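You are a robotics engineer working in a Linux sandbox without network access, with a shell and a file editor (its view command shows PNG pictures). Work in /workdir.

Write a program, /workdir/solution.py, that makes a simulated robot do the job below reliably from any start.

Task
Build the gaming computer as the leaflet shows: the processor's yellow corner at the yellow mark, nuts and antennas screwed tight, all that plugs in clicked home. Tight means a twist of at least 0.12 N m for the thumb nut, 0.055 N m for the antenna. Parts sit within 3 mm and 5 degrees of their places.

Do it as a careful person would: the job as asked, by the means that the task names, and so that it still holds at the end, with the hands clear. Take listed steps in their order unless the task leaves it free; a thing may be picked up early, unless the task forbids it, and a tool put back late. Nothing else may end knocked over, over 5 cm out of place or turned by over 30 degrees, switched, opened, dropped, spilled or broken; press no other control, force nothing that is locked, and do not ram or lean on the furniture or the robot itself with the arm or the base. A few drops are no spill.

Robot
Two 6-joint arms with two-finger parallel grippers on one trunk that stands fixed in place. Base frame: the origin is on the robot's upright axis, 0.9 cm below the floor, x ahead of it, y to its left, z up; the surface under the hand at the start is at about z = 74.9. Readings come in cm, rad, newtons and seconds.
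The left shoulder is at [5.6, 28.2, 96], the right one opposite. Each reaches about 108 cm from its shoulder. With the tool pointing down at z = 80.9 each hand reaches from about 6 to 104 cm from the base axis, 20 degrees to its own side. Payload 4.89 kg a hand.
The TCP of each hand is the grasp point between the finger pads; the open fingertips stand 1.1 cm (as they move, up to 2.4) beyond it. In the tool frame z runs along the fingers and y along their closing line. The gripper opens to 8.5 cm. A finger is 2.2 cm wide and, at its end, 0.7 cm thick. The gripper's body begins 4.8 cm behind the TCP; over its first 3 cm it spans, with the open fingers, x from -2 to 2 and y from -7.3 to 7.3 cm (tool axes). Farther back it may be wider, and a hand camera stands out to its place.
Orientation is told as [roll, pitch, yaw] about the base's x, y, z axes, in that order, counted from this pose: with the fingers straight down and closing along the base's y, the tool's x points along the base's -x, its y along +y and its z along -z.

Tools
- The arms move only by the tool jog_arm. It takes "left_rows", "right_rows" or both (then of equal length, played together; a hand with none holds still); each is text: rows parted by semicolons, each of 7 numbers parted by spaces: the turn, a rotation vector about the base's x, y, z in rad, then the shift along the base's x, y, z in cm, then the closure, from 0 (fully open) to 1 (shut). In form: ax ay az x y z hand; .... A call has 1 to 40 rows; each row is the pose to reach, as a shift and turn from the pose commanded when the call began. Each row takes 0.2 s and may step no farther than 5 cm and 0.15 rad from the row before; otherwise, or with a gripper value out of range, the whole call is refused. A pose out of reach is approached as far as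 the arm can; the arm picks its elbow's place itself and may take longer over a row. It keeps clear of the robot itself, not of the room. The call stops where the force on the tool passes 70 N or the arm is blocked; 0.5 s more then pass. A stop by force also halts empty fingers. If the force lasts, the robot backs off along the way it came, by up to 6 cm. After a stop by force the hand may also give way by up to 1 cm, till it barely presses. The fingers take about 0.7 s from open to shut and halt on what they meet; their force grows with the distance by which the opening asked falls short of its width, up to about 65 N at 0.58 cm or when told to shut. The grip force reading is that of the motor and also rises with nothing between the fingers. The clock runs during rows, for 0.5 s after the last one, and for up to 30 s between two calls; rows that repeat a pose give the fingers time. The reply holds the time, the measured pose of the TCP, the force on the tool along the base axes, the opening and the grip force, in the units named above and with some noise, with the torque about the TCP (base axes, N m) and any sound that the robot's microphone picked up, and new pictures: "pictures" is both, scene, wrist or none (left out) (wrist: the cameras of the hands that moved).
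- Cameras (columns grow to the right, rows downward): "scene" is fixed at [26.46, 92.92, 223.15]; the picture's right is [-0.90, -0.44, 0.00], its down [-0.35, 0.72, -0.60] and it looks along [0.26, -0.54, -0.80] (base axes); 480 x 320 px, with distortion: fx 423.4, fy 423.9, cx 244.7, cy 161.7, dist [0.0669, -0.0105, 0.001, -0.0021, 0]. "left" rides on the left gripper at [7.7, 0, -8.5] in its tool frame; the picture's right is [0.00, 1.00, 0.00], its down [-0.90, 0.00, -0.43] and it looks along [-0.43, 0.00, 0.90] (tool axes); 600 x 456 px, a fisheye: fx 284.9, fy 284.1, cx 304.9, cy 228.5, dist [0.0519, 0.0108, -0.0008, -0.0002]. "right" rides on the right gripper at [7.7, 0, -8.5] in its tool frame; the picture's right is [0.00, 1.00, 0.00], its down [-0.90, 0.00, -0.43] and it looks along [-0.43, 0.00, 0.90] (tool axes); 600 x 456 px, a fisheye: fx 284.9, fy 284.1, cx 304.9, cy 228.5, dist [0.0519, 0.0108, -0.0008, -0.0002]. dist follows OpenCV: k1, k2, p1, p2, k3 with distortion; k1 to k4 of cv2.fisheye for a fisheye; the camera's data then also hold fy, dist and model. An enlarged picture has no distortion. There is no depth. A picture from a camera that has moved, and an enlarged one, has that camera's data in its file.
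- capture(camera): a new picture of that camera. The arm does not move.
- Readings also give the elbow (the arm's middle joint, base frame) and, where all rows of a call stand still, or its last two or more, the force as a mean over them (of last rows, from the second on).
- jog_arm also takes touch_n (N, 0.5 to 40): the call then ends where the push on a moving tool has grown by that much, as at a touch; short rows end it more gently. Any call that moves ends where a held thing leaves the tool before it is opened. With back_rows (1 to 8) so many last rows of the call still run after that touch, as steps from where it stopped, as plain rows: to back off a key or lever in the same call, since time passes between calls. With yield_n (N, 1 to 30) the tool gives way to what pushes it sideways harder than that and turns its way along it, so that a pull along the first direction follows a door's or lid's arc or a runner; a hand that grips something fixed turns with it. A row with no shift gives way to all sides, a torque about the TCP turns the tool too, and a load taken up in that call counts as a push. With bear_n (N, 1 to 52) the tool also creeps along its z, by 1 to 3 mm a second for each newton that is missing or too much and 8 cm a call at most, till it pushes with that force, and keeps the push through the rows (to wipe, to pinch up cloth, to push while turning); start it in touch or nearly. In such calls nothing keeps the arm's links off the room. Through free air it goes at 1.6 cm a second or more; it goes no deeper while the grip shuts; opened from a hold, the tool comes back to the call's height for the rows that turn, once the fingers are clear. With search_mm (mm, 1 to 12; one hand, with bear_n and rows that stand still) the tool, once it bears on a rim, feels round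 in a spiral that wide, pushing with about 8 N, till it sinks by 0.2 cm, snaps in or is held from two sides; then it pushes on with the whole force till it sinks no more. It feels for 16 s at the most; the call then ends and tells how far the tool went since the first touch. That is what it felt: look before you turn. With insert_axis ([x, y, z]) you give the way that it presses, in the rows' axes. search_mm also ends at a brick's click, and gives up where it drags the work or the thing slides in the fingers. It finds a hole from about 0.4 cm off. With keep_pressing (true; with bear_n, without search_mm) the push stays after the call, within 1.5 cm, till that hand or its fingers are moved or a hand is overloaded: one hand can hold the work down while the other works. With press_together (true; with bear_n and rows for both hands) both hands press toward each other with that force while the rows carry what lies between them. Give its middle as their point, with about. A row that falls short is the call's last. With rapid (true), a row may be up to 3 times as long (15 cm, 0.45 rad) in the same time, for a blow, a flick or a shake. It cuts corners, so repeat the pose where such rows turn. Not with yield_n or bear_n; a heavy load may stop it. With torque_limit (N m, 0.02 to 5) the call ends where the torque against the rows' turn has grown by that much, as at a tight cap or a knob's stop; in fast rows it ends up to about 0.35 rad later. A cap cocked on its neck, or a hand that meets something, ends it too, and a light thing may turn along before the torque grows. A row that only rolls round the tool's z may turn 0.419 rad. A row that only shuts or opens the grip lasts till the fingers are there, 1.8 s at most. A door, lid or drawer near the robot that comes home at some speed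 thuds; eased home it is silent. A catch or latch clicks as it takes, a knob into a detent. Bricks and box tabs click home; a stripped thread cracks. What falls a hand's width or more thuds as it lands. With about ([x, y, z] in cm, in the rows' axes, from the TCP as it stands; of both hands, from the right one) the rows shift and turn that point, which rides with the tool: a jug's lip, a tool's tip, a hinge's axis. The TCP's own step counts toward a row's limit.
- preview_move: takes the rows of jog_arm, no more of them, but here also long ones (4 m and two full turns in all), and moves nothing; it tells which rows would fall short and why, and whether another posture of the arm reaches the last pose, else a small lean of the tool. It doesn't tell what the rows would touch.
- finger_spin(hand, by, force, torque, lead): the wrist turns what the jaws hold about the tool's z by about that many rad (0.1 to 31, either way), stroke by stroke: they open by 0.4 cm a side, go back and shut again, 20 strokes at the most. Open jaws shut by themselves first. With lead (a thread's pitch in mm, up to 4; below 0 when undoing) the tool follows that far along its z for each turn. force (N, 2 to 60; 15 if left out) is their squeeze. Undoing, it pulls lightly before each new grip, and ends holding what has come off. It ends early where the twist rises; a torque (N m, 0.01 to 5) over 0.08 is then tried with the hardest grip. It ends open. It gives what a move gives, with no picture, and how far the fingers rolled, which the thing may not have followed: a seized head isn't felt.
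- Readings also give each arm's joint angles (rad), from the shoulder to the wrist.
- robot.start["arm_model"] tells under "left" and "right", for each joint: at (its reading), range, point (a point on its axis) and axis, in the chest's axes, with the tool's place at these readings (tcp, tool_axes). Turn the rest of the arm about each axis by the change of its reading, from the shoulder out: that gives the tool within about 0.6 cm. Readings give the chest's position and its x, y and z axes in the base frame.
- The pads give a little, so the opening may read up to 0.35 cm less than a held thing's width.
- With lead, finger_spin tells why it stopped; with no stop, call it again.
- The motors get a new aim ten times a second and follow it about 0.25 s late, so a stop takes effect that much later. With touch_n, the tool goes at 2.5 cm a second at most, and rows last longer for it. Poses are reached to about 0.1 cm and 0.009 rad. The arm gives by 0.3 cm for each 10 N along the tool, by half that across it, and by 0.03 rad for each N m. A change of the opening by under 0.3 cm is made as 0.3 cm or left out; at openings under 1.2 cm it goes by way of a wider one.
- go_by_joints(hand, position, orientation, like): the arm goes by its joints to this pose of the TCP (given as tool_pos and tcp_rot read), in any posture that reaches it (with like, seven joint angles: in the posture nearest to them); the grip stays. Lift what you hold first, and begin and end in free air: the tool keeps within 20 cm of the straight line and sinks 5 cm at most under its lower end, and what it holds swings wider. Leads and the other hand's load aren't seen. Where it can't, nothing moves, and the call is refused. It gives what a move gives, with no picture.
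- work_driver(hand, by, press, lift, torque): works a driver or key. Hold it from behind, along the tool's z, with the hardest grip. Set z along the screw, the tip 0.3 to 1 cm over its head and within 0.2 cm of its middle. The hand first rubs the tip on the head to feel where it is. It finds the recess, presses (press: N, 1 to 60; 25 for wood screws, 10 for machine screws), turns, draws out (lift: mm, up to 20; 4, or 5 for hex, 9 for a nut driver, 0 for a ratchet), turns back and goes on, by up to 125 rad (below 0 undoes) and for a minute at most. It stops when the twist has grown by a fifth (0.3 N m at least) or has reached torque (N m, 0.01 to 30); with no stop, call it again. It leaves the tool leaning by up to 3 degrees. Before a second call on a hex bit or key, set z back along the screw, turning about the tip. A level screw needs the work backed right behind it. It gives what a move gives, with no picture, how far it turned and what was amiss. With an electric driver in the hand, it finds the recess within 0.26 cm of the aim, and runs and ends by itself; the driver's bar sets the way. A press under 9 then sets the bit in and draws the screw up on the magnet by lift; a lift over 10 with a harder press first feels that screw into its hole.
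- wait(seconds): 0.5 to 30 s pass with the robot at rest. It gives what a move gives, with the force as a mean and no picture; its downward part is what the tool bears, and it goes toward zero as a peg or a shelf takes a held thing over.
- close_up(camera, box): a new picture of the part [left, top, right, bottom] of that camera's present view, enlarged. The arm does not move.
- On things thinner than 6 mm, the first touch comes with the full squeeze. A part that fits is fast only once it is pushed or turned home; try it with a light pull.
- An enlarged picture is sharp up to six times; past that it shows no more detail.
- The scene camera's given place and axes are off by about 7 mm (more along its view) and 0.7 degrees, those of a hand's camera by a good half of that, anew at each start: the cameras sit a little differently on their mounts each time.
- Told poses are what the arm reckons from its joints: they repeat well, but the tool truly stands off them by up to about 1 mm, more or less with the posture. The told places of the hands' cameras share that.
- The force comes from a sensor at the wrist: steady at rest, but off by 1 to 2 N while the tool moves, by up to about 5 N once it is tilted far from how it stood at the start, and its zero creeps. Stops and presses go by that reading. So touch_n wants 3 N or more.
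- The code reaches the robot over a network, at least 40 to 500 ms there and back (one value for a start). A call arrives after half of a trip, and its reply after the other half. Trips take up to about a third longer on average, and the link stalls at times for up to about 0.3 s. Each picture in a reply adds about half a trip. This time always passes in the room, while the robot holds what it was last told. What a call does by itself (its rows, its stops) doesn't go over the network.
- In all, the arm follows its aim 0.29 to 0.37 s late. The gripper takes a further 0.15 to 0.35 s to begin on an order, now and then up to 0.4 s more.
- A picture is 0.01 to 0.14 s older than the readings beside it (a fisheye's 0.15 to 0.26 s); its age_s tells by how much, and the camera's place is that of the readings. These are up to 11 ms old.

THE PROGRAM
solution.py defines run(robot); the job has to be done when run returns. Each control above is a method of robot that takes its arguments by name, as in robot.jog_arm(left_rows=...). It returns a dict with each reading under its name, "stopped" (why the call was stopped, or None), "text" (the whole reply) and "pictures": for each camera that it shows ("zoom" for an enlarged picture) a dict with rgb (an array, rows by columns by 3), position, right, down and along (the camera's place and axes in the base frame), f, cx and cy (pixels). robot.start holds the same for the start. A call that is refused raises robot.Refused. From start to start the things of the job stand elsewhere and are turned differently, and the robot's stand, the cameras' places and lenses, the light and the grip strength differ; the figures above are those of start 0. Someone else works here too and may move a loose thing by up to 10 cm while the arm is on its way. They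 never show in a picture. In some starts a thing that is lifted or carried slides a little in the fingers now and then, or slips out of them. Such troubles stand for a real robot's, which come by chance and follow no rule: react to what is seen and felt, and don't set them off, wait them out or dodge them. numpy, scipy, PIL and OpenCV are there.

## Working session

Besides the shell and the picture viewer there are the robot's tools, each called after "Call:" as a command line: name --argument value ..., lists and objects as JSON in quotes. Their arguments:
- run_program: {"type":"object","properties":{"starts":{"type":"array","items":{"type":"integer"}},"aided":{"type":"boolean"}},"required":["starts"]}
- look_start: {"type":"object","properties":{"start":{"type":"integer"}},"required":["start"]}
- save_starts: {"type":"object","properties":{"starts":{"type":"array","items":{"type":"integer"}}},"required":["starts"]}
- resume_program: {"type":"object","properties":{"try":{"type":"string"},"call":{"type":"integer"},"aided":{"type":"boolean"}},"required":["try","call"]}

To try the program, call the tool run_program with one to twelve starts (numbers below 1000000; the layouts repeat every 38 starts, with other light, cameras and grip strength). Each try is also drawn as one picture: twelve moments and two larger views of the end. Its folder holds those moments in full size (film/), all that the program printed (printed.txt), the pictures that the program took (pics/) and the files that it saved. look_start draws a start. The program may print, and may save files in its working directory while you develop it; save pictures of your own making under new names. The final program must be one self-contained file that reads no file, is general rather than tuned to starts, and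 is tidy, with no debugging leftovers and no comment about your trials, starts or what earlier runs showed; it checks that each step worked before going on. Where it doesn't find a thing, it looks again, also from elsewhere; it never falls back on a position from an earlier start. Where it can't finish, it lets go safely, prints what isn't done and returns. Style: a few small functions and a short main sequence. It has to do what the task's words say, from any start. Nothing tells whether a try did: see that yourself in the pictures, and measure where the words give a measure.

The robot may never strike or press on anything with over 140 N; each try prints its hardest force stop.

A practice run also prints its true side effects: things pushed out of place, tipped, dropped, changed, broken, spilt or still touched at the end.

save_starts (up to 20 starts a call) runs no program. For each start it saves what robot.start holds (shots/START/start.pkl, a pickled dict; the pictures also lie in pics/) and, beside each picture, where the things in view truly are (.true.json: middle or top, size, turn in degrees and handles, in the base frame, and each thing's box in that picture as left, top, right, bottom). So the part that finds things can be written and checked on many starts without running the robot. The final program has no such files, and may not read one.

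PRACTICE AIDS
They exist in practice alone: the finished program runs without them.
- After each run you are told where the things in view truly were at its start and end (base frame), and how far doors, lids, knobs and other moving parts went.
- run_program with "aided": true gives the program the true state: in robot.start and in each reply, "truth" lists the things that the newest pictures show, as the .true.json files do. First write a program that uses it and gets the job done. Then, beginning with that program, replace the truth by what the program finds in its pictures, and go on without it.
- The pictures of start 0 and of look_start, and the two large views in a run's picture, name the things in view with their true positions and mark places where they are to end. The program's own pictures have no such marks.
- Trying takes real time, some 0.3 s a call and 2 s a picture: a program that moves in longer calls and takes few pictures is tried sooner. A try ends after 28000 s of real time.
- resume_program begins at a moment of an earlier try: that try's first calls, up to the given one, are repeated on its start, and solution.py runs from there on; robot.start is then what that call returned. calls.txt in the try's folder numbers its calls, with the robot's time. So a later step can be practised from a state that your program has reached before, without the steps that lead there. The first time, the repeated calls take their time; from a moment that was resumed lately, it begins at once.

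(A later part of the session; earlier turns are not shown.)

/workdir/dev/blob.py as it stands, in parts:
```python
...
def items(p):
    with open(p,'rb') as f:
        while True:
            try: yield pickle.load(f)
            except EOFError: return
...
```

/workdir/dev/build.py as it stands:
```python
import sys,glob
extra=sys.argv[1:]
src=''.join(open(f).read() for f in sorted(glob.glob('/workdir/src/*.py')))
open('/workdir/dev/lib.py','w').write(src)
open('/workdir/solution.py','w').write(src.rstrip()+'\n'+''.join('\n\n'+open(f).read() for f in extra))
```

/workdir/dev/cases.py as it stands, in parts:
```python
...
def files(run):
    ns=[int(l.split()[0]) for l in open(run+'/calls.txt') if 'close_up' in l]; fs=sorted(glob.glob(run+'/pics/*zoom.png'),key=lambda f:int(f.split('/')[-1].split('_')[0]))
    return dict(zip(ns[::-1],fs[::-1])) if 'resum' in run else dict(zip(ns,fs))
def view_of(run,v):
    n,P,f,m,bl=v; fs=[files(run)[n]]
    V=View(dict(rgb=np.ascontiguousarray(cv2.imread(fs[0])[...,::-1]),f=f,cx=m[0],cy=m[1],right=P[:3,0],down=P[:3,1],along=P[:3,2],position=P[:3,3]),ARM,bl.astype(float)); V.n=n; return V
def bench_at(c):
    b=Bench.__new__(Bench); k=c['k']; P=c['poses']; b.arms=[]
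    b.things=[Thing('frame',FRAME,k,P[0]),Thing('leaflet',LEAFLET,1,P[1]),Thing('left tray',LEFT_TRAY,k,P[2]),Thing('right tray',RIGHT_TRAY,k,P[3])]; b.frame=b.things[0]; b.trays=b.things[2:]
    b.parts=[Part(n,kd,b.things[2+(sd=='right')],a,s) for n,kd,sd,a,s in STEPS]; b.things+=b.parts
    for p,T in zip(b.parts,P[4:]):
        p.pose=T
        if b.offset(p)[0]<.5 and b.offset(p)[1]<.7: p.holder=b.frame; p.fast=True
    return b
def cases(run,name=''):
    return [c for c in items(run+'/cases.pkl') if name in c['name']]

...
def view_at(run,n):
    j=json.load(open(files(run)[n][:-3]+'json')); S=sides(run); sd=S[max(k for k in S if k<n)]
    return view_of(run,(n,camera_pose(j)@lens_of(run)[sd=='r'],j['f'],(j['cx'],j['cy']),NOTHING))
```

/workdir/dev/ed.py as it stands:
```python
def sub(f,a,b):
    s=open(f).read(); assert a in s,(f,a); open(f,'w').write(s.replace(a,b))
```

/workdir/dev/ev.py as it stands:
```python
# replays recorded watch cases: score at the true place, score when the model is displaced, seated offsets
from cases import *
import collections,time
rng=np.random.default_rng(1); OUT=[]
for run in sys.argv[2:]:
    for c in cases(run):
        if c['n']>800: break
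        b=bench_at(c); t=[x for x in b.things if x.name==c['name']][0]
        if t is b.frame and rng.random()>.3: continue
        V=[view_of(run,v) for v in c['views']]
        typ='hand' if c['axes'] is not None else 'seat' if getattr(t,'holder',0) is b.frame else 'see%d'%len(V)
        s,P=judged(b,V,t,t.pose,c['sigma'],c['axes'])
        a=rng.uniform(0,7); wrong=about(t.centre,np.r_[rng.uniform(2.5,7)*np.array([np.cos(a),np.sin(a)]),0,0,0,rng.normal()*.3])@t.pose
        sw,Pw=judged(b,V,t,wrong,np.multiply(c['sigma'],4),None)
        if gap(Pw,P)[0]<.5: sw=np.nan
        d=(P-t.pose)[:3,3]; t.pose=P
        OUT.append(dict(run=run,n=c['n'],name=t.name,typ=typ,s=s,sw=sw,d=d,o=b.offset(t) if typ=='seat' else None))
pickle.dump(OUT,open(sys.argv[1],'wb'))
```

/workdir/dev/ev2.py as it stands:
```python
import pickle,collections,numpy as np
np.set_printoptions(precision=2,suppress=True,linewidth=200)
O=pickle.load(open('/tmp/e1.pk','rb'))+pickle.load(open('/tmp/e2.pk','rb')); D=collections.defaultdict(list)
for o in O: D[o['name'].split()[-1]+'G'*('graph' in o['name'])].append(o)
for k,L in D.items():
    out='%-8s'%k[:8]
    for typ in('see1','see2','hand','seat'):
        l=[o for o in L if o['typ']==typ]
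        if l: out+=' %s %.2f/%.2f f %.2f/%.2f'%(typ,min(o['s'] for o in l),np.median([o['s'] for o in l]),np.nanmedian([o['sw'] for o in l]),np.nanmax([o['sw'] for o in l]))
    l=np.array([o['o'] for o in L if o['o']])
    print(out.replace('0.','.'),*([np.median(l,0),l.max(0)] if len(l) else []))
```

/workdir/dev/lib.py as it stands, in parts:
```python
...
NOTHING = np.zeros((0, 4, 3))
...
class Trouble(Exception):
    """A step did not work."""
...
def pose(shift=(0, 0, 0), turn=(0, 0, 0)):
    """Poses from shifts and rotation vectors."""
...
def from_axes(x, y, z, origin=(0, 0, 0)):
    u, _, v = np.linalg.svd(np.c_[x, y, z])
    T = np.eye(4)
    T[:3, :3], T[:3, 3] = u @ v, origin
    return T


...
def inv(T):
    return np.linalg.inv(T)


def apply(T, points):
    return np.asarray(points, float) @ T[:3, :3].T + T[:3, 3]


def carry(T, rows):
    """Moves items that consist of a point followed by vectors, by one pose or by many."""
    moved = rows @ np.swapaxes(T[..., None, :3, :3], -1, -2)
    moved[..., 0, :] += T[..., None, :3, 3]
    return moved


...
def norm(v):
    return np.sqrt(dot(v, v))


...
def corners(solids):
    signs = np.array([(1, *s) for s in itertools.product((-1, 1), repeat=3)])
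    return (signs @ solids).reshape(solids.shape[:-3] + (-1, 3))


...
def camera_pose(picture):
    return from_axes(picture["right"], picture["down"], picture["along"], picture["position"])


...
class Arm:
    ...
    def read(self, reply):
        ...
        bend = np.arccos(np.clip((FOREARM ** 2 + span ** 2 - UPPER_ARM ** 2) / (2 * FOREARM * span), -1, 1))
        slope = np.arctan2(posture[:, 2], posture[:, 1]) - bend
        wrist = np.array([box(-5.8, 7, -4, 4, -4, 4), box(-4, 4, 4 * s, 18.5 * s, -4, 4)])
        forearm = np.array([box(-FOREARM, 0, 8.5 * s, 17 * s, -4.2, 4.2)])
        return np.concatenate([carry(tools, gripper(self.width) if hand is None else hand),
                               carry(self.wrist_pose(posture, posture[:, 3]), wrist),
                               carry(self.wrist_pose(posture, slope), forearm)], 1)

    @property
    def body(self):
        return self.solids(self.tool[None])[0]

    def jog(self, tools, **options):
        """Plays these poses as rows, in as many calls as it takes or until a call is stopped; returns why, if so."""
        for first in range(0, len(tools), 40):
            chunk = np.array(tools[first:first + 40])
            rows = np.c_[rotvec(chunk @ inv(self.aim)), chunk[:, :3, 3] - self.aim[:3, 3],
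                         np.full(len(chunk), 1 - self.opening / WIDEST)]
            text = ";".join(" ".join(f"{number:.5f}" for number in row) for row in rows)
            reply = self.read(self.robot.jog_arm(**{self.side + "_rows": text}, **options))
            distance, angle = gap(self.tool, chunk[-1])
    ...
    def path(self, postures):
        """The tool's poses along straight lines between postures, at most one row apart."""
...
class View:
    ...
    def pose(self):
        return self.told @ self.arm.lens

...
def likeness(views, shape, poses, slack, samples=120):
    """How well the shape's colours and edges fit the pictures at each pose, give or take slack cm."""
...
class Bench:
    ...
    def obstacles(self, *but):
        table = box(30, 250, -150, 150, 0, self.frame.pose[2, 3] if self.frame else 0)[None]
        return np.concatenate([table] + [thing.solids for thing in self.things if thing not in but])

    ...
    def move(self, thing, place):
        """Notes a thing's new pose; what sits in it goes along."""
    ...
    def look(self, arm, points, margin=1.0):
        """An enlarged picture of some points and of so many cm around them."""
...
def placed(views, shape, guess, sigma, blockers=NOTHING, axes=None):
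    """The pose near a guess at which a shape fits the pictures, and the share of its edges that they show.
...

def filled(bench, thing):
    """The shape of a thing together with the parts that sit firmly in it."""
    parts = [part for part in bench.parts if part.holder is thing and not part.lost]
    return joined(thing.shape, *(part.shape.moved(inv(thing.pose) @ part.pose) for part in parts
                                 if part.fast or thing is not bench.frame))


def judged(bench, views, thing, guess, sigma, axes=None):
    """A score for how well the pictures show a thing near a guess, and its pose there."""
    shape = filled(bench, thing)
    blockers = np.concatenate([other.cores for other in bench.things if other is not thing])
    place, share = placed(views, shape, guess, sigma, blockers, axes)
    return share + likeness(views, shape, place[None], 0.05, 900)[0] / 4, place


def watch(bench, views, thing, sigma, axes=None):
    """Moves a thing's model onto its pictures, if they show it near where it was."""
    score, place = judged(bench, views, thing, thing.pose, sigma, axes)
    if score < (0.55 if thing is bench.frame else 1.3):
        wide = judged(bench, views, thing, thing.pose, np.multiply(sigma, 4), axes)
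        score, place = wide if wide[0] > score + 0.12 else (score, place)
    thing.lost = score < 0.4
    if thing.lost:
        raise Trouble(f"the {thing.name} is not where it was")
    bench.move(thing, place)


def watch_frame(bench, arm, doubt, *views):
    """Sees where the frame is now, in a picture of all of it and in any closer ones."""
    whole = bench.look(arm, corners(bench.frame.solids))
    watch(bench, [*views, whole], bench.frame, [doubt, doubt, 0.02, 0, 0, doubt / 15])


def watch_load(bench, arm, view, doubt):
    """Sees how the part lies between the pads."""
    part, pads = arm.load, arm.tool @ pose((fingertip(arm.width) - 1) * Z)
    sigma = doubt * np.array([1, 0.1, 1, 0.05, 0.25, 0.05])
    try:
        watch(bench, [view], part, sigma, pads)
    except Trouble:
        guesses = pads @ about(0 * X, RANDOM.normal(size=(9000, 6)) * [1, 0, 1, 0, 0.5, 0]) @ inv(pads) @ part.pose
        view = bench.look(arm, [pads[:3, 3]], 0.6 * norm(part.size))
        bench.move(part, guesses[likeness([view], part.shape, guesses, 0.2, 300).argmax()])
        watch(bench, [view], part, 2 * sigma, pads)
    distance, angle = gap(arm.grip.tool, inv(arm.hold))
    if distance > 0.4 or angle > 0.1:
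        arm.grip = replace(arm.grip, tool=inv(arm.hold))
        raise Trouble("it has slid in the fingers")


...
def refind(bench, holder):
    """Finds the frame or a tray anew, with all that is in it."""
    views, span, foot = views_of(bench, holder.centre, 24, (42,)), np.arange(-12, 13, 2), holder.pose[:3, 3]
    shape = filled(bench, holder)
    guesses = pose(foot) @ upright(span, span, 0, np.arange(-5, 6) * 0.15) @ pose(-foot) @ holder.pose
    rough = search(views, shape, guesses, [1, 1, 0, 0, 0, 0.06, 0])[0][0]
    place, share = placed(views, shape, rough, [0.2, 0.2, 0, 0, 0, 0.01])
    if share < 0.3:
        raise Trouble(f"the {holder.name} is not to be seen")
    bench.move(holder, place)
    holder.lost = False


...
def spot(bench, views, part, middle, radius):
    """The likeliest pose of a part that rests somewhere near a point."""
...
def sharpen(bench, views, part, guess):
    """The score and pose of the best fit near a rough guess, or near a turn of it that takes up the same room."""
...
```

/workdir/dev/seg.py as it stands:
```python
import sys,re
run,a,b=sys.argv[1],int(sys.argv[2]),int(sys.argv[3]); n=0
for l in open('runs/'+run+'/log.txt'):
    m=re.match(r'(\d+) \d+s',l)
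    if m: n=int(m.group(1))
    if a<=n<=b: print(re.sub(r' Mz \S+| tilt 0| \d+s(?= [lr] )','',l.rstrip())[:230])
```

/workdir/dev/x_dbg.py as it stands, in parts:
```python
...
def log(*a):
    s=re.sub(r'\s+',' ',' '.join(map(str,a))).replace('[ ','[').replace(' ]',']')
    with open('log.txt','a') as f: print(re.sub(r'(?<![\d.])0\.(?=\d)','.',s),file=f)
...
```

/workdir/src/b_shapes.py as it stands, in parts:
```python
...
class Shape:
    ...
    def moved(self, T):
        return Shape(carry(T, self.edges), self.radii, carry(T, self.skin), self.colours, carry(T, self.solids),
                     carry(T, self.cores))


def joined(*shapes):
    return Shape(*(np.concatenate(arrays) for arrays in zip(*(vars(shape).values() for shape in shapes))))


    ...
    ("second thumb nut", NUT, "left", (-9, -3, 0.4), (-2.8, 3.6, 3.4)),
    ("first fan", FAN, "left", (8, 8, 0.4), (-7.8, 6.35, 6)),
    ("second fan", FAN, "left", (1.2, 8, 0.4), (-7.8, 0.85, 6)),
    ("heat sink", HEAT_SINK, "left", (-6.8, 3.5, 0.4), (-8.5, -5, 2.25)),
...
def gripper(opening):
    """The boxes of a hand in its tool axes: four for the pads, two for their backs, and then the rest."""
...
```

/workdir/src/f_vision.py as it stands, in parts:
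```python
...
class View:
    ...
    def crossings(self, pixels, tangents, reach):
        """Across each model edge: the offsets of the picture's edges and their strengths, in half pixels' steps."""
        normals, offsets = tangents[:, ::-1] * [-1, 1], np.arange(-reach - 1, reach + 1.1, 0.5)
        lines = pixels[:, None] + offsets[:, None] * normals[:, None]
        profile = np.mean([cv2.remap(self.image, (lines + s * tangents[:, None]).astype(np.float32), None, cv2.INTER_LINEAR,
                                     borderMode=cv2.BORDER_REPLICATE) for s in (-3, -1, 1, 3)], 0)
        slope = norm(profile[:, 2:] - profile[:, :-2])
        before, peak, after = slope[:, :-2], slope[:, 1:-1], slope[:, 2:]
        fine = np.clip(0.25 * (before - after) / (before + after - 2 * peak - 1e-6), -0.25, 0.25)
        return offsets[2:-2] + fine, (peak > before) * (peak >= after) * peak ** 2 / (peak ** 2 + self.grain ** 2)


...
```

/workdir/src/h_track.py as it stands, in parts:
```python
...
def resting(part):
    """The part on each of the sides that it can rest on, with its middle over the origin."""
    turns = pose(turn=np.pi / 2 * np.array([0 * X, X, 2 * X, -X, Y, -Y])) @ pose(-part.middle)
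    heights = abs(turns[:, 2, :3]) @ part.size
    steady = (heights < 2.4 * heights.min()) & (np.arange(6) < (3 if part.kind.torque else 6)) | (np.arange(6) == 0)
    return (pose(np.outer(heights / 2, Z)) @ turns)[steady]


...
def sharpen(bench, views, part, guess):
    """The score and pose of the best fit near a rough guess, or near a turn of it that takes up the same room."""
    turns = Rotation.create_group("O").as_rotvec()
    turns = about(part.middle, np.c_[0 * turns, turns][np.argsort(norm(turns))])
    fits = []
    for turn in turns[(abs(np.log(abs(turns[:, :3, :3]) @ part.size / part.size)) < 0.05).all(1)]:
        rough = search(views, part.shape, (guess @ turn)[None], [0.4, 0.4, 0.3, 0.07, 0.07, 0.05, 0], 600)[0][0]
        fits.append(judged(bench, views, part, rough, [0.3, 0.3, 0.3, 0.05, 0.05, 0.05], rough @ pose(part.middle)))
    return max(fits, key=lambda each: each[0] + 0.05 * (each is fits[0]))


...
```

View /workdir/dev/m.png

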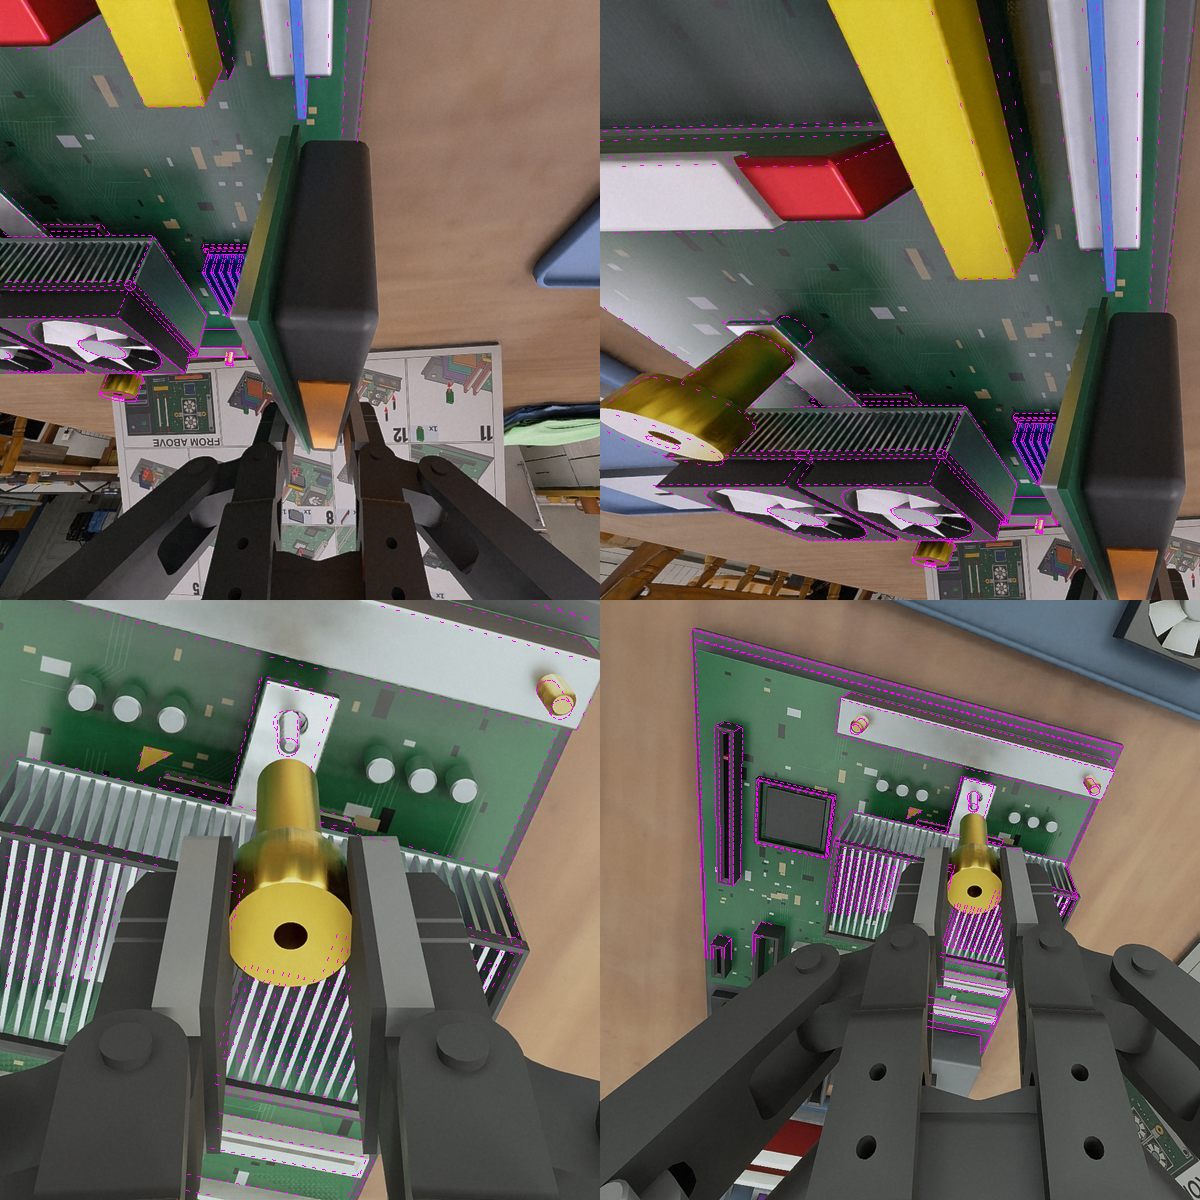

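```bash
cd /workdir && python - <<'E'
import sys; sys.path.insert(0,'dev')
from ed import sub
f='src/b_shapes.py'
sub(f,'(-7.8, 6.35, 6)','(-7.8, 6.35, 5.95)'); sub(f,'(-7.8, 0.85, 6)','(-7.8, 0.85, 5.95)')
f='src/h_track.py'
s=open(f).read(); i=s.index('def filled'); j=s.index('def watch_load')
s=s[:i]+'''def judged(bench, views, thing, guess, sigma, axes=None):
    """A score for how well the pictures show a thing near a guess, and its pose there."""
    place, share = placed(views, thing.shape, guess, sigma, bench.obstacles(thing)[1:], axes)
    return share + likeness(views, thing.shape, place[None], 0.05, 900)[0] / 4, place


def watch(bench, views, thing, sigma, axes=None, least=0.55):
    """Moves a thing's model onto its pictures, if they show it near where it was."""
    score, place = judged(bench, views, thing, thing.pose, sigma, axes)
    if score < (0.55 if thing is bench.frame else 1.2):
        wide = judged(bench, views, thing, thing.pose, np.multiply(sigma, 4), axes)
        score, place = wide if wide[0] > score + 0.12 else (score, place)
    thing.lost = score < least
    if thing.lost:
        raise Trouble(f"the {thing.name} is not where it was")
    bench.move(thing, place)


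def watch_frame(bench, arm, doubt, *close):
    """Sees where the frame is now, in a picture of all of it and in any closer ones."""
    views = [*close, bench.look(arm, corners(bench.frame.solids))]
    watch(bench, views, bench.frame, [doubt, doubt, 0.02, 0, 0, doubt / 15], least=0.15 if close else 0.33)


'''+s[j:]
open(f,'w').write(s)
sub(f,'''    shape = filled(bench, holder)
''','''    shape = joined(holder.shape, *(part.shape.moved(inv(holder.pose) @ part.pose) for part in bench.parts
                                   if part.holder is holder and not part.lost))
''')
sub(f,'watch(bench, [view], part, sigma, pads)','watch(bench, [view], part, sigma, pads, 0.6)')
sub(f,'watch(bench, [view], part, 2 * sigma, pads)','watch(bench, [view], part, 2 * sigma, pads, 0.4)')
sub('src/d_world.py','''
    @property
    def cores(self):
        return carry(self.pose, self.shape.cores)
''','')
for g in ('dev/x_dbg.py','dev/dims.py','dev/d2.py'): sub(g,'o.cores','o.solids')
E
python dev/build.py dev/x_dbg.py; cat > dev/loc.py <<'E'
# replays recorded sharpen calls (from the log) 
from cases import *
import lib,re
np.set_printoptions(precision=2)
SC=[]; _j=lib.judged
def j(*a,**k): r=_j(*a,**k); SC.append('%.2f'%r[0]); return r
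lib.judged=j
def sharpens(run):
    n=0; name=None; S=list(items(run+'/snaps.pkl'))
    for l in open(run+'/log.txt'):
        m=re.match(r'(\d+) \d+s',l)
        if m: n=int(m.group(1))
        if l.startswith('====='): name=' '.join(l.split()[1:-1])
        if l.startswith('sharpen'):
            ns=[k for k in files(run) if k<=n+1][-2:]; st=[s for s in S if s['n']<=n][-1]; b=bench_at(st); v=[np.array(x.split(),float) for x in re.findall(r'\[(.*?)\]',l)]
            yield n,b,[p for p in b.parts if p.name==name][0],ns,v[0]+v[2] if len(v)>2 else v[0]
if __name__=='__main__':
  for run in sys.argv[3:]:
    for n,b,p,ns,true in [x for x in sharpens(run) if sys.argv[1] in x[2].name][:int(sys.argv[2])]:
        V=[view_at(run,k) for k in ns]; SC.clear()
        for v in V: v.blockers=np.concatenate([NOTHING]+[o.solids for o in b.parts if o.kind is p.kind and o is not p])
        v=V[0]; d=v.pose[:3,:3]@np.r_[(300-v.middle)/v.focal,1]; mid=v.pose[:3,3]+d*(b.frame.pose[2,3]+2-v.pose[2,3])/d[2]
        s,P=sharpen(b,V,p,spot(b,V,p,mid,13)); print(run[-2:],n,p.name[-6:],*SC,'up',P[2,:3],'yaw %.0f'%np.degrees(np.arctan2(P[1,0],P[0,0])),'err %.2f'%norm(apply(P,p.middle)-true),'off %.0f'%norm(mid-true),flush=True)
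E
time (OMP_NUM_THREADS=1 python dev/loc.py graph 9 runs/018_start{0,5,3} >/tmp/a.txt & OMP_NUM_THREADS=1 python dev/loc.py graph 9 runs/018_start{18,19} > /tmp/b.txt; wait); cat /tmp/a.txt /tmp/b.txt
```

```text
Traceback (most recent call last):
  File "/workdir/dev/loc.py", line 23, in <module>
    s,P=sharpen(b,V,p,spot(b,V,p,mid,13)); print(run[-2:],n,p.name[-6:],*SC,'up',P[2,:3],'yaw %.0f'%np.degrees(np.arctan2(P[1,0],P[0,0])),'err %.2f'%norm(apply(P,p.middle)-true),'off %.0f'%norm(mid-true),flush=True)
                      ~~~~^^^^^^^^^^^^^^
  File "/workdir/dev/lib.py", line 1199, in spot
    return search(views, part.shape, guesses.reshape(-1, 4, 4), [step / 2, step / 2, 0.4, 0.1, 0.1, 0.1, 0])[0][0]
           ~~~~~~^^^^^^^^^^^^^^^^^^^^^^^^^^^^^^^^^^^^^^^^^^^^^^^^^^^^^^^^^^^^^^^^^^^^^^^^^^^^^^^^^^^^^^^^^^^
  File "/workdir/dev/lib.py", line 770, in search
    scores = likeness(views, shape, poses, slack)
  File "/workdir/dev/lib.py", line 749, in likeness
    layers, shrink = view.softened(max(slack * view.focal / np.median(norm(local[:, :3, 3])), 1))
                     ~~~~~~~~~~~~~^^^^^^^^^^^^^^^^^^^^^^^^^^^^^^^^^^^^^^^^^^^^^^^^^^^^^^^^^^^^^^^
  File "/workdir/dev/lib.py", line 697, in softened
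    layers, free = self.evidence
                   ^^^^^^^^^^^^^
  File "/workdir/dev/lib.py", line 690, in evidence
    for outline in corners(carry(inv(self.pose), self.blockers)[:, None]):
                   ~~~~~~~^^^^^^^^^^^^^^^^^^^^^^^^^^^^^^^^^^^^^^^^^^^^^^^
  File "/workdir/dev/lib.py", line 95, in corners
    return (signs @ solids).reshape(solids.shape[:-3] + (-1, 3))
           ~~~~~~~~~~~~~~~~~~~~~~~~^^^^^^^^^^^^^^^^^^^^^^^^^^^^^
ValueError: cannot reshape array of size 0 into shape (0,newaxis,3)
Traceback (most recent call last):
  File "/workdir/dev/loc.py", line 23, in <module>
    s,P=sharpen(b,V,p,spot(b,V,p,mid,13)); print(run[-2:],n,p.name[-6:],*SC,'up',P[2,:3],'yaw %.0f'%np.degrees(np.arctan2(P[1,0],P[0,0])),'err %.2f'%norm(apply(P,p.middle)-true),'off %.0f'%norm(mid-true),flush=True)
                      ~~~~^^^^^^^^^^^^^^
  File "/workdir/dev/lib.py", line 1199, in spot
    return search(views, part.shape, guesses.reshape(-1, 4, 4), [step / 2, step / 2, 0.4, 0.1, 0.1, 0.1, 0])[0][0]
           ~~~~~~^^^^^^^^^^^^^^^^^^^^^^^^^^^^^^^^^^^^^^^^^^^^^^^^^^^^^^^^^^^^^^^^^^^^^^^^^^^^^^^^^^^^^^^^^^^
  File "/workdir/dev/lib.py", line 770, in search
    scores = likeness(views, shape, poses, slack)
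  File "/workdir/dev/lib.py", line 749, in likeness
    layers, shrink = view.softened(max(slack * view.focal / np.median(norm(local[:, :3, 3])), 1))
                     ~~~~~~~~~~~~~^^^^^^^^^^^^^^^^^^^^^^^^^^^^^^^^^^^^^^^^^^^^^^^^^^^^^^^^^^^^^^^
  File "/workdir/dev/lib.py", line 697, in softened
    layers, free = self.evidence
                   ^^^^^^^^^^^^^
  File "/workdir/dev/lib.py", line 690, in evidence
    for outline in corners(carry(inv(self.pose), self.blockers)[:, None]):
                   ~~~~~~~^^^^^^^^^^^^^^^^^^^^^^^^^^^^^^^^^^^^^^^^^^^^^^^
  File "/workdir/dev/lib.py", line 95, in corners
    return (signs @ solids).reshape(solids.shape[:-3] + (-1, 3))
           ~~~~~~~~~~~~~~~~~~~~~~~~^^^^^^^^^^^^^^^^^^^^^^^^^^^^^
ValueError: cannot reshape array of size 0 into shape (0,newaxis,3)

real	0m3.026s
user	0m4.125s
sys	0m1.060s
```

```bash
cd /workdir && python - <<'E'
import sys; sys.path.insert(0,'dev')
from ed import sub
sub('dev/cases.py',"j['f'],(j['cx'],j['cy']),NOTHING))","j['f'],(j['cx'],j['cy']),carry(camera_pose(j)@inv(from_axes(Y,[-.9,0,-.43],[-.43,0,.9],[7.7,0,-8.5])),gripper(8.5))))")
f='src/h_track.py'
sub(f,'''    fits = []
    for turn in turns[(abs(np.log(abs(turns[:, :3, :3]) @ part.size / part.size)) < 0.05).all(1)]:
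''','''    alike = (abs(np.log(abs(turns[:, :3, :3]) @ part.size / part.size)) < 0.05).all(1)
    steady, fits = ((guess @ turns)[:, 2, :3] @ resting(part)[:, 2, :3].T).max(1), []
    for turn in turns[alike & (steady > steady[0] - 0.1)]:
''')
E
python dev/build.py dev/x_dbg.py; time (OMP_NUM_THREADS=1 python dev/loc.py graph 8 runs/018_start{0,5,3} 2>&1 | tail -30 >/tmp/a.txt & OMP_NUM_THREADS=1 python dev/loc.py graph 8 runs/018_start{18,19} 2>&1 | tail -30 > /tmp/b.txt; wait); cat /tmp/a.txt /tmp/b.txt
```

```text
Traceback (most recent call last):
  File "/workdir/dev/loc.py", line 23, in <module>
    s,P=sharpen(b,V,p,spot(b,V,p,mid,13)); print(run[-2:],n,p.name[-6:],*SC,'up',P[2,:3],'yaw %.0f'%np.degrees(np.arctan2(P[1,0],P[0,0])),'err %.2f'%norm(apply(P,p.middle)-true),'off %.0f'%norm(mid-true),flush=True)
                      ~~~~^^^^^^^^^^^^^^
  File "/workdir/dev/lib.py", line 1199, in spot
    return search(views, part.shape, guesses.reshape(-1, 4, 4), [step / 2, step / 2, 0.4, 0.1, 0.1, 0.1, 0])[0][0]
           ~~~~~~^^^^^^^^^^^^^^^^^^^^^^^^^^^^^^^^^^^^^^^^^^^^^^^^^^^^^^^^^^^^^^^^^^^^^^^^^^^^^^^^^^^^^^^^^^^
  File "/workdir/dev/lib.py", line 770, in search
    scores = likeness(views, shape, poses, slack)
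  File "/workdir/dev/lib.py", line 749, in likeness
    layers, shrink = view.softened(max(slack * view.focal / np.median(norm(local[:, :3, 3])), 1))
                     ~~~~~~~~~~~~~^^^^^^^^^^^^^^^^^^^^^^^^^^^^^^^^^^^^^^^^^^^^^^^^^^^^^^^^^^^^^^^
  File "/workdir/dev/lib.py", line 697, in softened
    layers, free = self.evidence
                   ^^^^^^^^^^^^^
  File "/workdir/dev/lib.py", line 690, in evidence
    for outline in corners(carry(inv(self.pose), self.blockers)[:, None]):
                   ~~~~~~~^^^^^^^^^^^^^^^^^^^^^^^^^^^^^^^^^^^^^^^^^^^^^^^
  File "/workdir/dev/lib.py", line 95, in corners
    return (signs @ solids).reshape(solids.shape[:-3] + (-1, 3))
           ~~~~~~~~~~~~~~~~~~~~~~~~^^^^^^^^^^^^^^^^^^^^^^^^^^^^^
ValueError: cannot reshape array of size 0 into shape (0,newaxis,3)
Traceback (most recent call last):
  File "/workdir/dev/loc.py", line 23, in <module>
    s,P=sharpen(b,V,p,spot(b,V,p,mid,13)); print(run[-2:],n,p.name[-6:],*SC,'up',P[2,:3],'yaw %.0f'%np.degrees(np.arctan2(P[1,0],P[0,0])),'err %.2f'%norm(apply(P,p.middle)-true),'off %.0f'%norm(mid-true),flush=True)
                      ~~~~^^^^^^^^^^^^^^
  File "/workdir/dev/lib.py", line 1199, in spot
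    return search(views, part.shape, guesses.reshape(-1, 4, 4), [step / 2, step / 2, 0.4, 0.1, 0.1, 0.1, 0])[0][0]
           ~~~~~~^^^^^^^^^^^^^^^^^^^^^^^^^^^^^^^^^^^^^^^^^^^^^^^^^^^^^^^^^^^^^^^^^^^^^^^^^^^^^^^^^^^^^^^^^^^
  File "/workdir/dev/lib.py", line 770, in search
    scores = likeness(views, shape, poses, slack)
  File "/workdir/dev/lib.py", line 749, in likeness
    layers, shrink = view.softened(max(slack * view.focal / np.median(norm(local[:, :3, 3])), 1))
                     ~~~~~~~~~~~~~^^^^^^^^^^^^^^^^^^^^^^^^^^^^^^^^^^^^^^^^^^^^^^^^^^^^^^^^^^^^^^^
  File "/workdir/dev/lib.py", line 697, in softened
    layers, free = self.evidence
                   ^^^^^^^^^^^^^
  File "/workdir/dev/lib.py", line 690, in evidence
    for outline in corners(carry(inv(self.pose), self.blockers)[:, None]):
                   ~~~~~~~^^^^^^^^^^^^^^^^^^^^^^^^^^^^^^^^^^^^^^^^^^^^^^^
  File "/workdir/dev/lib.py", line 95, in corners
    return (signs @ solids).reshape(solids.shape[:-3] + (-1, 3))
           ~~~~~~~~~~~~~~~~~~~~~~~~^^^^^^^^^^^^^^^^^^^^^^^^^^^^^
ValueError: cannot reshape array of size 0 into shape (0,newaxis,3)
real	0m2.857s
user	0m4.236s
sys	0m0.554s
```

```bash
cd /workdir && sed -i 's/np.concatenate(\[NOTHING\]+/np.concatenate([v.blockers]+/' dev/loc.py; time (OMP_NUM_THREADS=1 python dev/loc.py graph 8 runs/018_start{0,5,3} 2>/tmp/err.txt >/tmp/a.txt & OMP_NUM_THREADS=1 python dev/loc.py graph 8 runs/018_start{18,19} 2>/dev/null > /tmp/b.txt; wait); cat /tmp/a.txt /tmp/b.txt; tail -3 /tmp/err.txt
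```

```text
t0 417 s card 0.71 0.41 up [ 0.04 -0.12  0.99] yaw -104 err 0.02 off 5
t0 421 s card 0.62 0.36 up [0.03 0.03 1.  ] yaw -104 err 0.92 off 2
t0 425 s card 0.76 0.45 up [ 0.04 -0.11  0.99] yaw -104 err 0.04 off 10
t0 429 s card 0.75 0.40 up [ 0.03 -0.13  0.99] yaw -104 err 0.09 off 2
t0 433 s card 0.57 0.52 0.29 0.35 up [ 0.    1.   -0.08] yaw -178 err 19.02 off 22
t0 437 s card 0.83 0.58 up [ 0.04 -0.12  0.99] yaw -104 err 0.06 off 9
t0 441 s card 0.72 0.39 up [ 0.03 -0.12  0.99] yaw -104 err 0.02 off 2
t0 445 s card 0.31 0.25 0.21 0.27 up [-0.1  -0.99  0.04] yaw -89 err 20.56 off 18
t5 454 s card 0.76 0.46 up [0. 0. 1.] yaw -88 err 0.04 off 5
t5 458 s card 0.98 0.59 up [-0.    0.01  1.  ] yaw -88 err 0.10 off 2
t3 615 s card 1.00 0.90 0.43 0.46 up [-0.01  1.    0.  ] yaw 94 err 0.10 off 7
t3 619 s card 0.86 0.59 0.33 0.32 up [-0.    1.    0.02] yaw 94 err 0.11 off 3
18 518 s card 0.68 0.50 up [-0.01  0.01  1.  ] yaw -88 err 0.15 off 5
18 522 s card 0.76 0.39 up [-0.  0.  1.] yaw -88 err 0.13 off 3
18 526 s card 0.71 0.49 up [-0.  0.  1.] yaw -87 err 0.13 off 3
18 530 s card 0.74 0.49 up [-0. -0.  1.] yaw -88 err 0.13 off 2
18 534 s card 0.48 0.71 0.47 0.48 up [ 0.    0.76 -0.65] yaw -84 err 24.81 off 18
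18 538 s card 0.83 0.40 up [-0.    0.01  1.  ] yaw -88 err 0.18 off 3
18 542 s card 0.72 0.54 0.43 0.46 up [-0.01  0.89  0.47] yaw -174 err 27.27 off 18
18 546 s card 0.56 0.34 up [-0.03  0.22  0.97] yaw -86 err 1.22 off 2
19 489 s card 0.81 0.67 0.31 0.30 up [ 0.01  1.   -0.02] yaw 87 err 0.23 off 14
19 493 s card 1.04 0.80 0.32 0.45 up [-0.    1.    0.01] yaw 87 err 0.06 off 1
19 509 s card 1.00 0.79 0.36 0.31 up [0.   1.   0.01] yaw 64 err 0.13 off 3
real	1m28.409s
user	2m49.731s
sys	0m0.798s
```

```bash
cd /workdir && python - <<'E'
import re,numpy as np
for s in (0,18):
    close=False; T=[[],[]];F=[[],[]]
    for l in open('runs/018_start%d/log.txt'%s).read().split('===== graphics')[1].split('\n'):
        if l.startswith('sharpen'):
            sc=max(float(x) for x in re.findall(r'/(-?[\d.]+)',l)); v=[np.array(x.split(),float) for x in re.findall(r'\[(.*?)\]',l)]
            if len(v)>2: (T if np.linalg.norm(v[2])<2.5 else F)[close].append(sc)
            close=(not close) and sc>.55
    for c in(0,1): print(s,'close' if c else 'far','true',len(T[c]),np.percentile(T[c],[0,10,50]).round(2),'false',len(F[c]),np.percentile(F[c],[50,90,100]).round(2))
E
for s in 0 3 19; do grep -B1000 "===== graphics" runs/018_start$s/log.txt | grep "sharpen" | cut -c1-210; done;  python dev/seg.py 018_start19 48 54;  python dev/seg.py 018_start19 281 292
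```

```text
0 far true 34 [0.45 0.67 0.7 ] false 168 [0.47 0.7  1.21]
0 close true 32 [0.56 0.6  0.64] false 58 [0.59 0.75 0.8 ]
18 far true 45 [0.56 0.6  0.65] false 68 [0.44 0.64 0.77]
18 close true 28 [0.58 0.6  0.68] false 32 [0.48 0.67 0.81]
sharpen .56/1.15 .55/1.13 .56/1.16 .61/1.15 .61/1.14 .56/1.15 .60/1.14 .63/1.18 [83. 31.42 76.09] up [-.01 .01 1.] TRUE [-.1 -.02 .01] tilt 0
sharpen .64/1.26 .63/1.25 .64/1.24 .69/1.26 .69/1.26 .64/1.25 .69/1.26 .69/1.25 [82.99 31.39 76.11] up [.02 -.01 1.] TRUE [-.09 .01 -.01] tilt 0
sharpen .36/.66 .30/.52 .31/.54 .38/.63 .37/.60 .39/.68 .29/.41 .27/.42 [70.25 -4.64 76.7] up [-.04 1. -0.] TRUE [.15 .24 -.2] tilt 0
sharpen .64/.92 .33/.48 .42/.59 .45/.72 .51/.76 .71/1.01 .37/.53 .33/.60 [70.2 -4.76 77.01] up [0. 0. 1.] TRUE [.2 .36 -.51] tilt 0
sharpen .52/.81 .38/.47 .37/.42 .52/.81 [73.49 35.64 76.25] up [0. .01 1.] TRUE [.01 -.04 -.05] tilt 0
sharpen .56/.97 .39/.56 .36/.52 .56/.96 [73.44 35.67 76.3] up [-.01 -0. 1.] TRUE [.06 -.07 -.1] tilt 0
sharpen .40/.94 .40/.94 .39/.94 .44/.90 .43/.89 .41/.95 .47/.95 .44/.91 [80.03 33.12 75.3] up [.02 -0. 1.] TRUE [.07 -.02 -0.] tilt 0
sharpen .47/1.03 .49/1.05 .49/1.04 .47/.98 .50/.99 .48/1.02 .48/.97 .48/.98 [80.15 33.06 75.29] up [-.01 .01 1.] TRUE [-.05 .04 .01] tilt 0
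48 l 4 [73.48 35.59 81.86] F [-.6 -.5 .2] w 5.82 .0
watch cooler .51/.87 .48/.86 [-.03 .01 .08] [-.1 .1 0.] TRUE [.01 .05 -.14]
50 l 2 [73.49 35.59 80.28] F [-.4 -.8 .8] w 5.82 .0
51 l 7 touch_n=4 [73.51 35.6 78.28] F [-.4 -.2 .5] w 5.82 .1
52 l 2 [73.5 35.63 78.3] F [-.4 -.3 .4] w 5.15 37.8
53 l 7 [73.47 35.63 81.31] F [0. -.6 -.6] w 4.06 .1 row 7 (left hand): the held thing left the tool
TROUBLE 53 cooler it slipped out of the fingers
snap 53
54 l 25 [79.37 23.13 99.31] F [-1.2 -.4 -1.1] w .0 23.0
282 l 27 [85.42 33.15 88.21] F [-.4 .4 .7] w 5.41 .0
watch first fan .88/1.45 [.01 -.1 -.01] [0. 0. 0.] TRUE [-0. .03 .03]
284 l 4 [85.37 33.01 80.01] F [-.7 .1 -.2] w 5.41 .1
watch first fan .40/.65 .39/.64 [0. -.01 -.01] [0. 0. -0.] TRUE [-5.3 .04 .05]
286 l 2 [85.39 33.01 78.43] F [-.2 -.3 -.1] w 5.41 .1
287 l 4 touch_n=4 [85.39 33.02 78.] F [-.1 -.2 1.1] w 5.41 .5 row 4 (left hand): touch
288 l 7 [85.39 33.01 81.02] F [-.6 -.5 -1.1] w 5.41 .1
TROUBLE 288 first fan the fingers met something on the way to it
snap 288
289 l 19 [59.98 33.84 101.78] F [.1 -.6 -.1] w 5.41 .1
290 l 2 [59.98 33.84 101.78] F [-.2 -.6 -.1] w 8.51 .1
TROUBLE 291 first fan the left tray is not to be seen
snap 291
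292 l 21 [82.58 54.97 103.63] F [-.6 .2 -.2] w 8.51 .1
```

```bash
cd /workdir && python - <<'E'
import sys; sys.path.insert(0,'dev')
from ed import sub
f='src/f_vision.py'
sub(f,'''        profile = np.mean([cv2.remap(self.image, (lines + s * tangents[:, None]).astype(np.float32), None, cv2.INTER_LINEAR,
                                     borderMode=cv2.BORDER_REPLICATE) for s in (-3, -1, 1, 3)], 0)
        slope = norm(profile[:, 2:] - profile[:, :-2])
''','''        a, b, c, d = (cv2.remap(self.image, (lines + s * tangents[:, None]).astype(np.float32), None, cv2.INTER_LINEAR,
                                borderMode=cv2.BORDER_REPLICATE) for s in (-3, -1, 1, 3))
        profile, along = (a + b + c + d) / 4, norm(a + b - c - d)[:, 2:-2] / 8
        slope = norm(profile[:, 2:] - profile[:, :-2])
''')
sub(f,'''        return offsets[2:-2] + fine, (peak > before) * (peak >= after) * peak ** 2 / (peak ** 2 + self.grain ** 2)
''','''        clear, parallel = (peak ** 2 / (peak ** 2 + other ** 2 + 1e-9) for other in (self.grain, along))
        return offsets[2:-2] + fine, (peak > before) * (peak >= after) * clear * parallel ** 6
''')
sub('dev/ev.py',"        V=[view_of(run,v) for v in c['views']]\n","        V=[view_of(run,v) for v in c['views']]; n0=len(V); V=V if t is b.frame else V[-1:]\n")
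sub('dev/ev.py',"'see%d'%len(V)","'see%d'%n0")
E
python dev/build.py dev/x_dbg.py; cat > dev/ev.sh <<'E'
OMP_NUM_THREADS=1 python dev/ev.py /tmp/e1.pk runs/018_start{0,1,3} & OMP_NUM_THREADS=1 python dev/ev.py /tmp/e2.pk runs/018_start{5,18,19}; wait; python dev/ev2.py
E
bash dev/ev.sh
```

```text
processo see1 1.39/1.45 f -.01/.44 see2 1.37/1.49 f .15/.41 hand .92/1.04 f .12/.34 seat 1.22/1.36 f -.03/.35 [0.03 0.04 0.01] [0.04 0.09 0.01]
cooler   see1 .91/1.00 f .11/.70 see2 .89/.99 f .06/.63 hand .95/1.04 f .11/.40 seat .94/1.01 f .11/.21 [0.05 0.03 0.  ] [0.12 0.05 0.01]
frame    see1 .42/.78 f .11/.43 see2 .37/.58 f .04/.24
nut      see1 .85/1.00 f .00/.08 see2 .95/1.05 f -.03/.05 hand .73/1.02 f .00/.16 seat .88/1.06 f -.00/.14 [0.05 0.17 0.  ] [0.1  0.4  0.01]
fan      see1 1.19/1.34 f .20/.44 see2 -.07/1.39 f .09/.25 hand .89/1.03 f .11/.35 seat .98/1.15 f .05/.53 [ 0.1  -0.04  0.01] [0.17 0.06 0.01]
sink     see1 1.14/1.17 f -.02/.05 see2 1.18/1.24 f .02/.12 hand 1.00/1.11 f -.02/.37 seat .69/1.14 f .01/.47 [0.03 0.04 0.01] [0.29 0.56 0.03]
stick    see1 .65/.83 f .04/.55 see2 .80/.93 f -.07/.18 hand .43/.85 f .05/.38 seat .56/1.14 f .07/.43 [0.02 0.03 0.  ] [0.13 0.15 0.03]
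module   see1 .89/1.16 f .06/.26 see2 .86/1.08 f .00/.57 hand .67/.90 f .09/.35 seat .91/1.11 f .10/.26 [0.07 0.05 0.02] [0.11 0.08 0.03]
card     see1 .98/1.08 f .09/.29 see2 1.10/1.12 f .01/.10 hand .67/.91 f .05/.22 seat .90/1.01 f .11/.36 [0.01 0.   0.01] [0.02 0.06 0.02]
cardG    see1 .74/.93 f .12/.64 see2 .81/1.14 f .29/.67 hand .38/.66 f .07/.67 seat .68/.86 f .09/.28 [0.06 0.09 0.  ] [0.1  0.24 0.01]
drive    see1 1.17/1.42 f .10/.43 see2 1.21/1.38 f .10/.56 hand .96/1.21 f .14/.46 seat .83/1.20 f .15/.50 [0.02 0.01 0.01] [0.06 0.03 0.01]
key      see1 .82/.93 f .00/.08 see2 .86/.95 f -.01/.00 hand .77/.81 f .08/.30 seat .73/.94 f -.03/.14 [0.04 0.14 0.01] [0.07 0.2  0.03]
antenna  see1 .86/.91 f -.02/.03 see2 .75/.88 f -.08/.00 hand .69/.78 f .13/.41 seat .77/.82 f .03/.36 [0.04 0.14 0.  ] [0.14 0.23 0.04]
```

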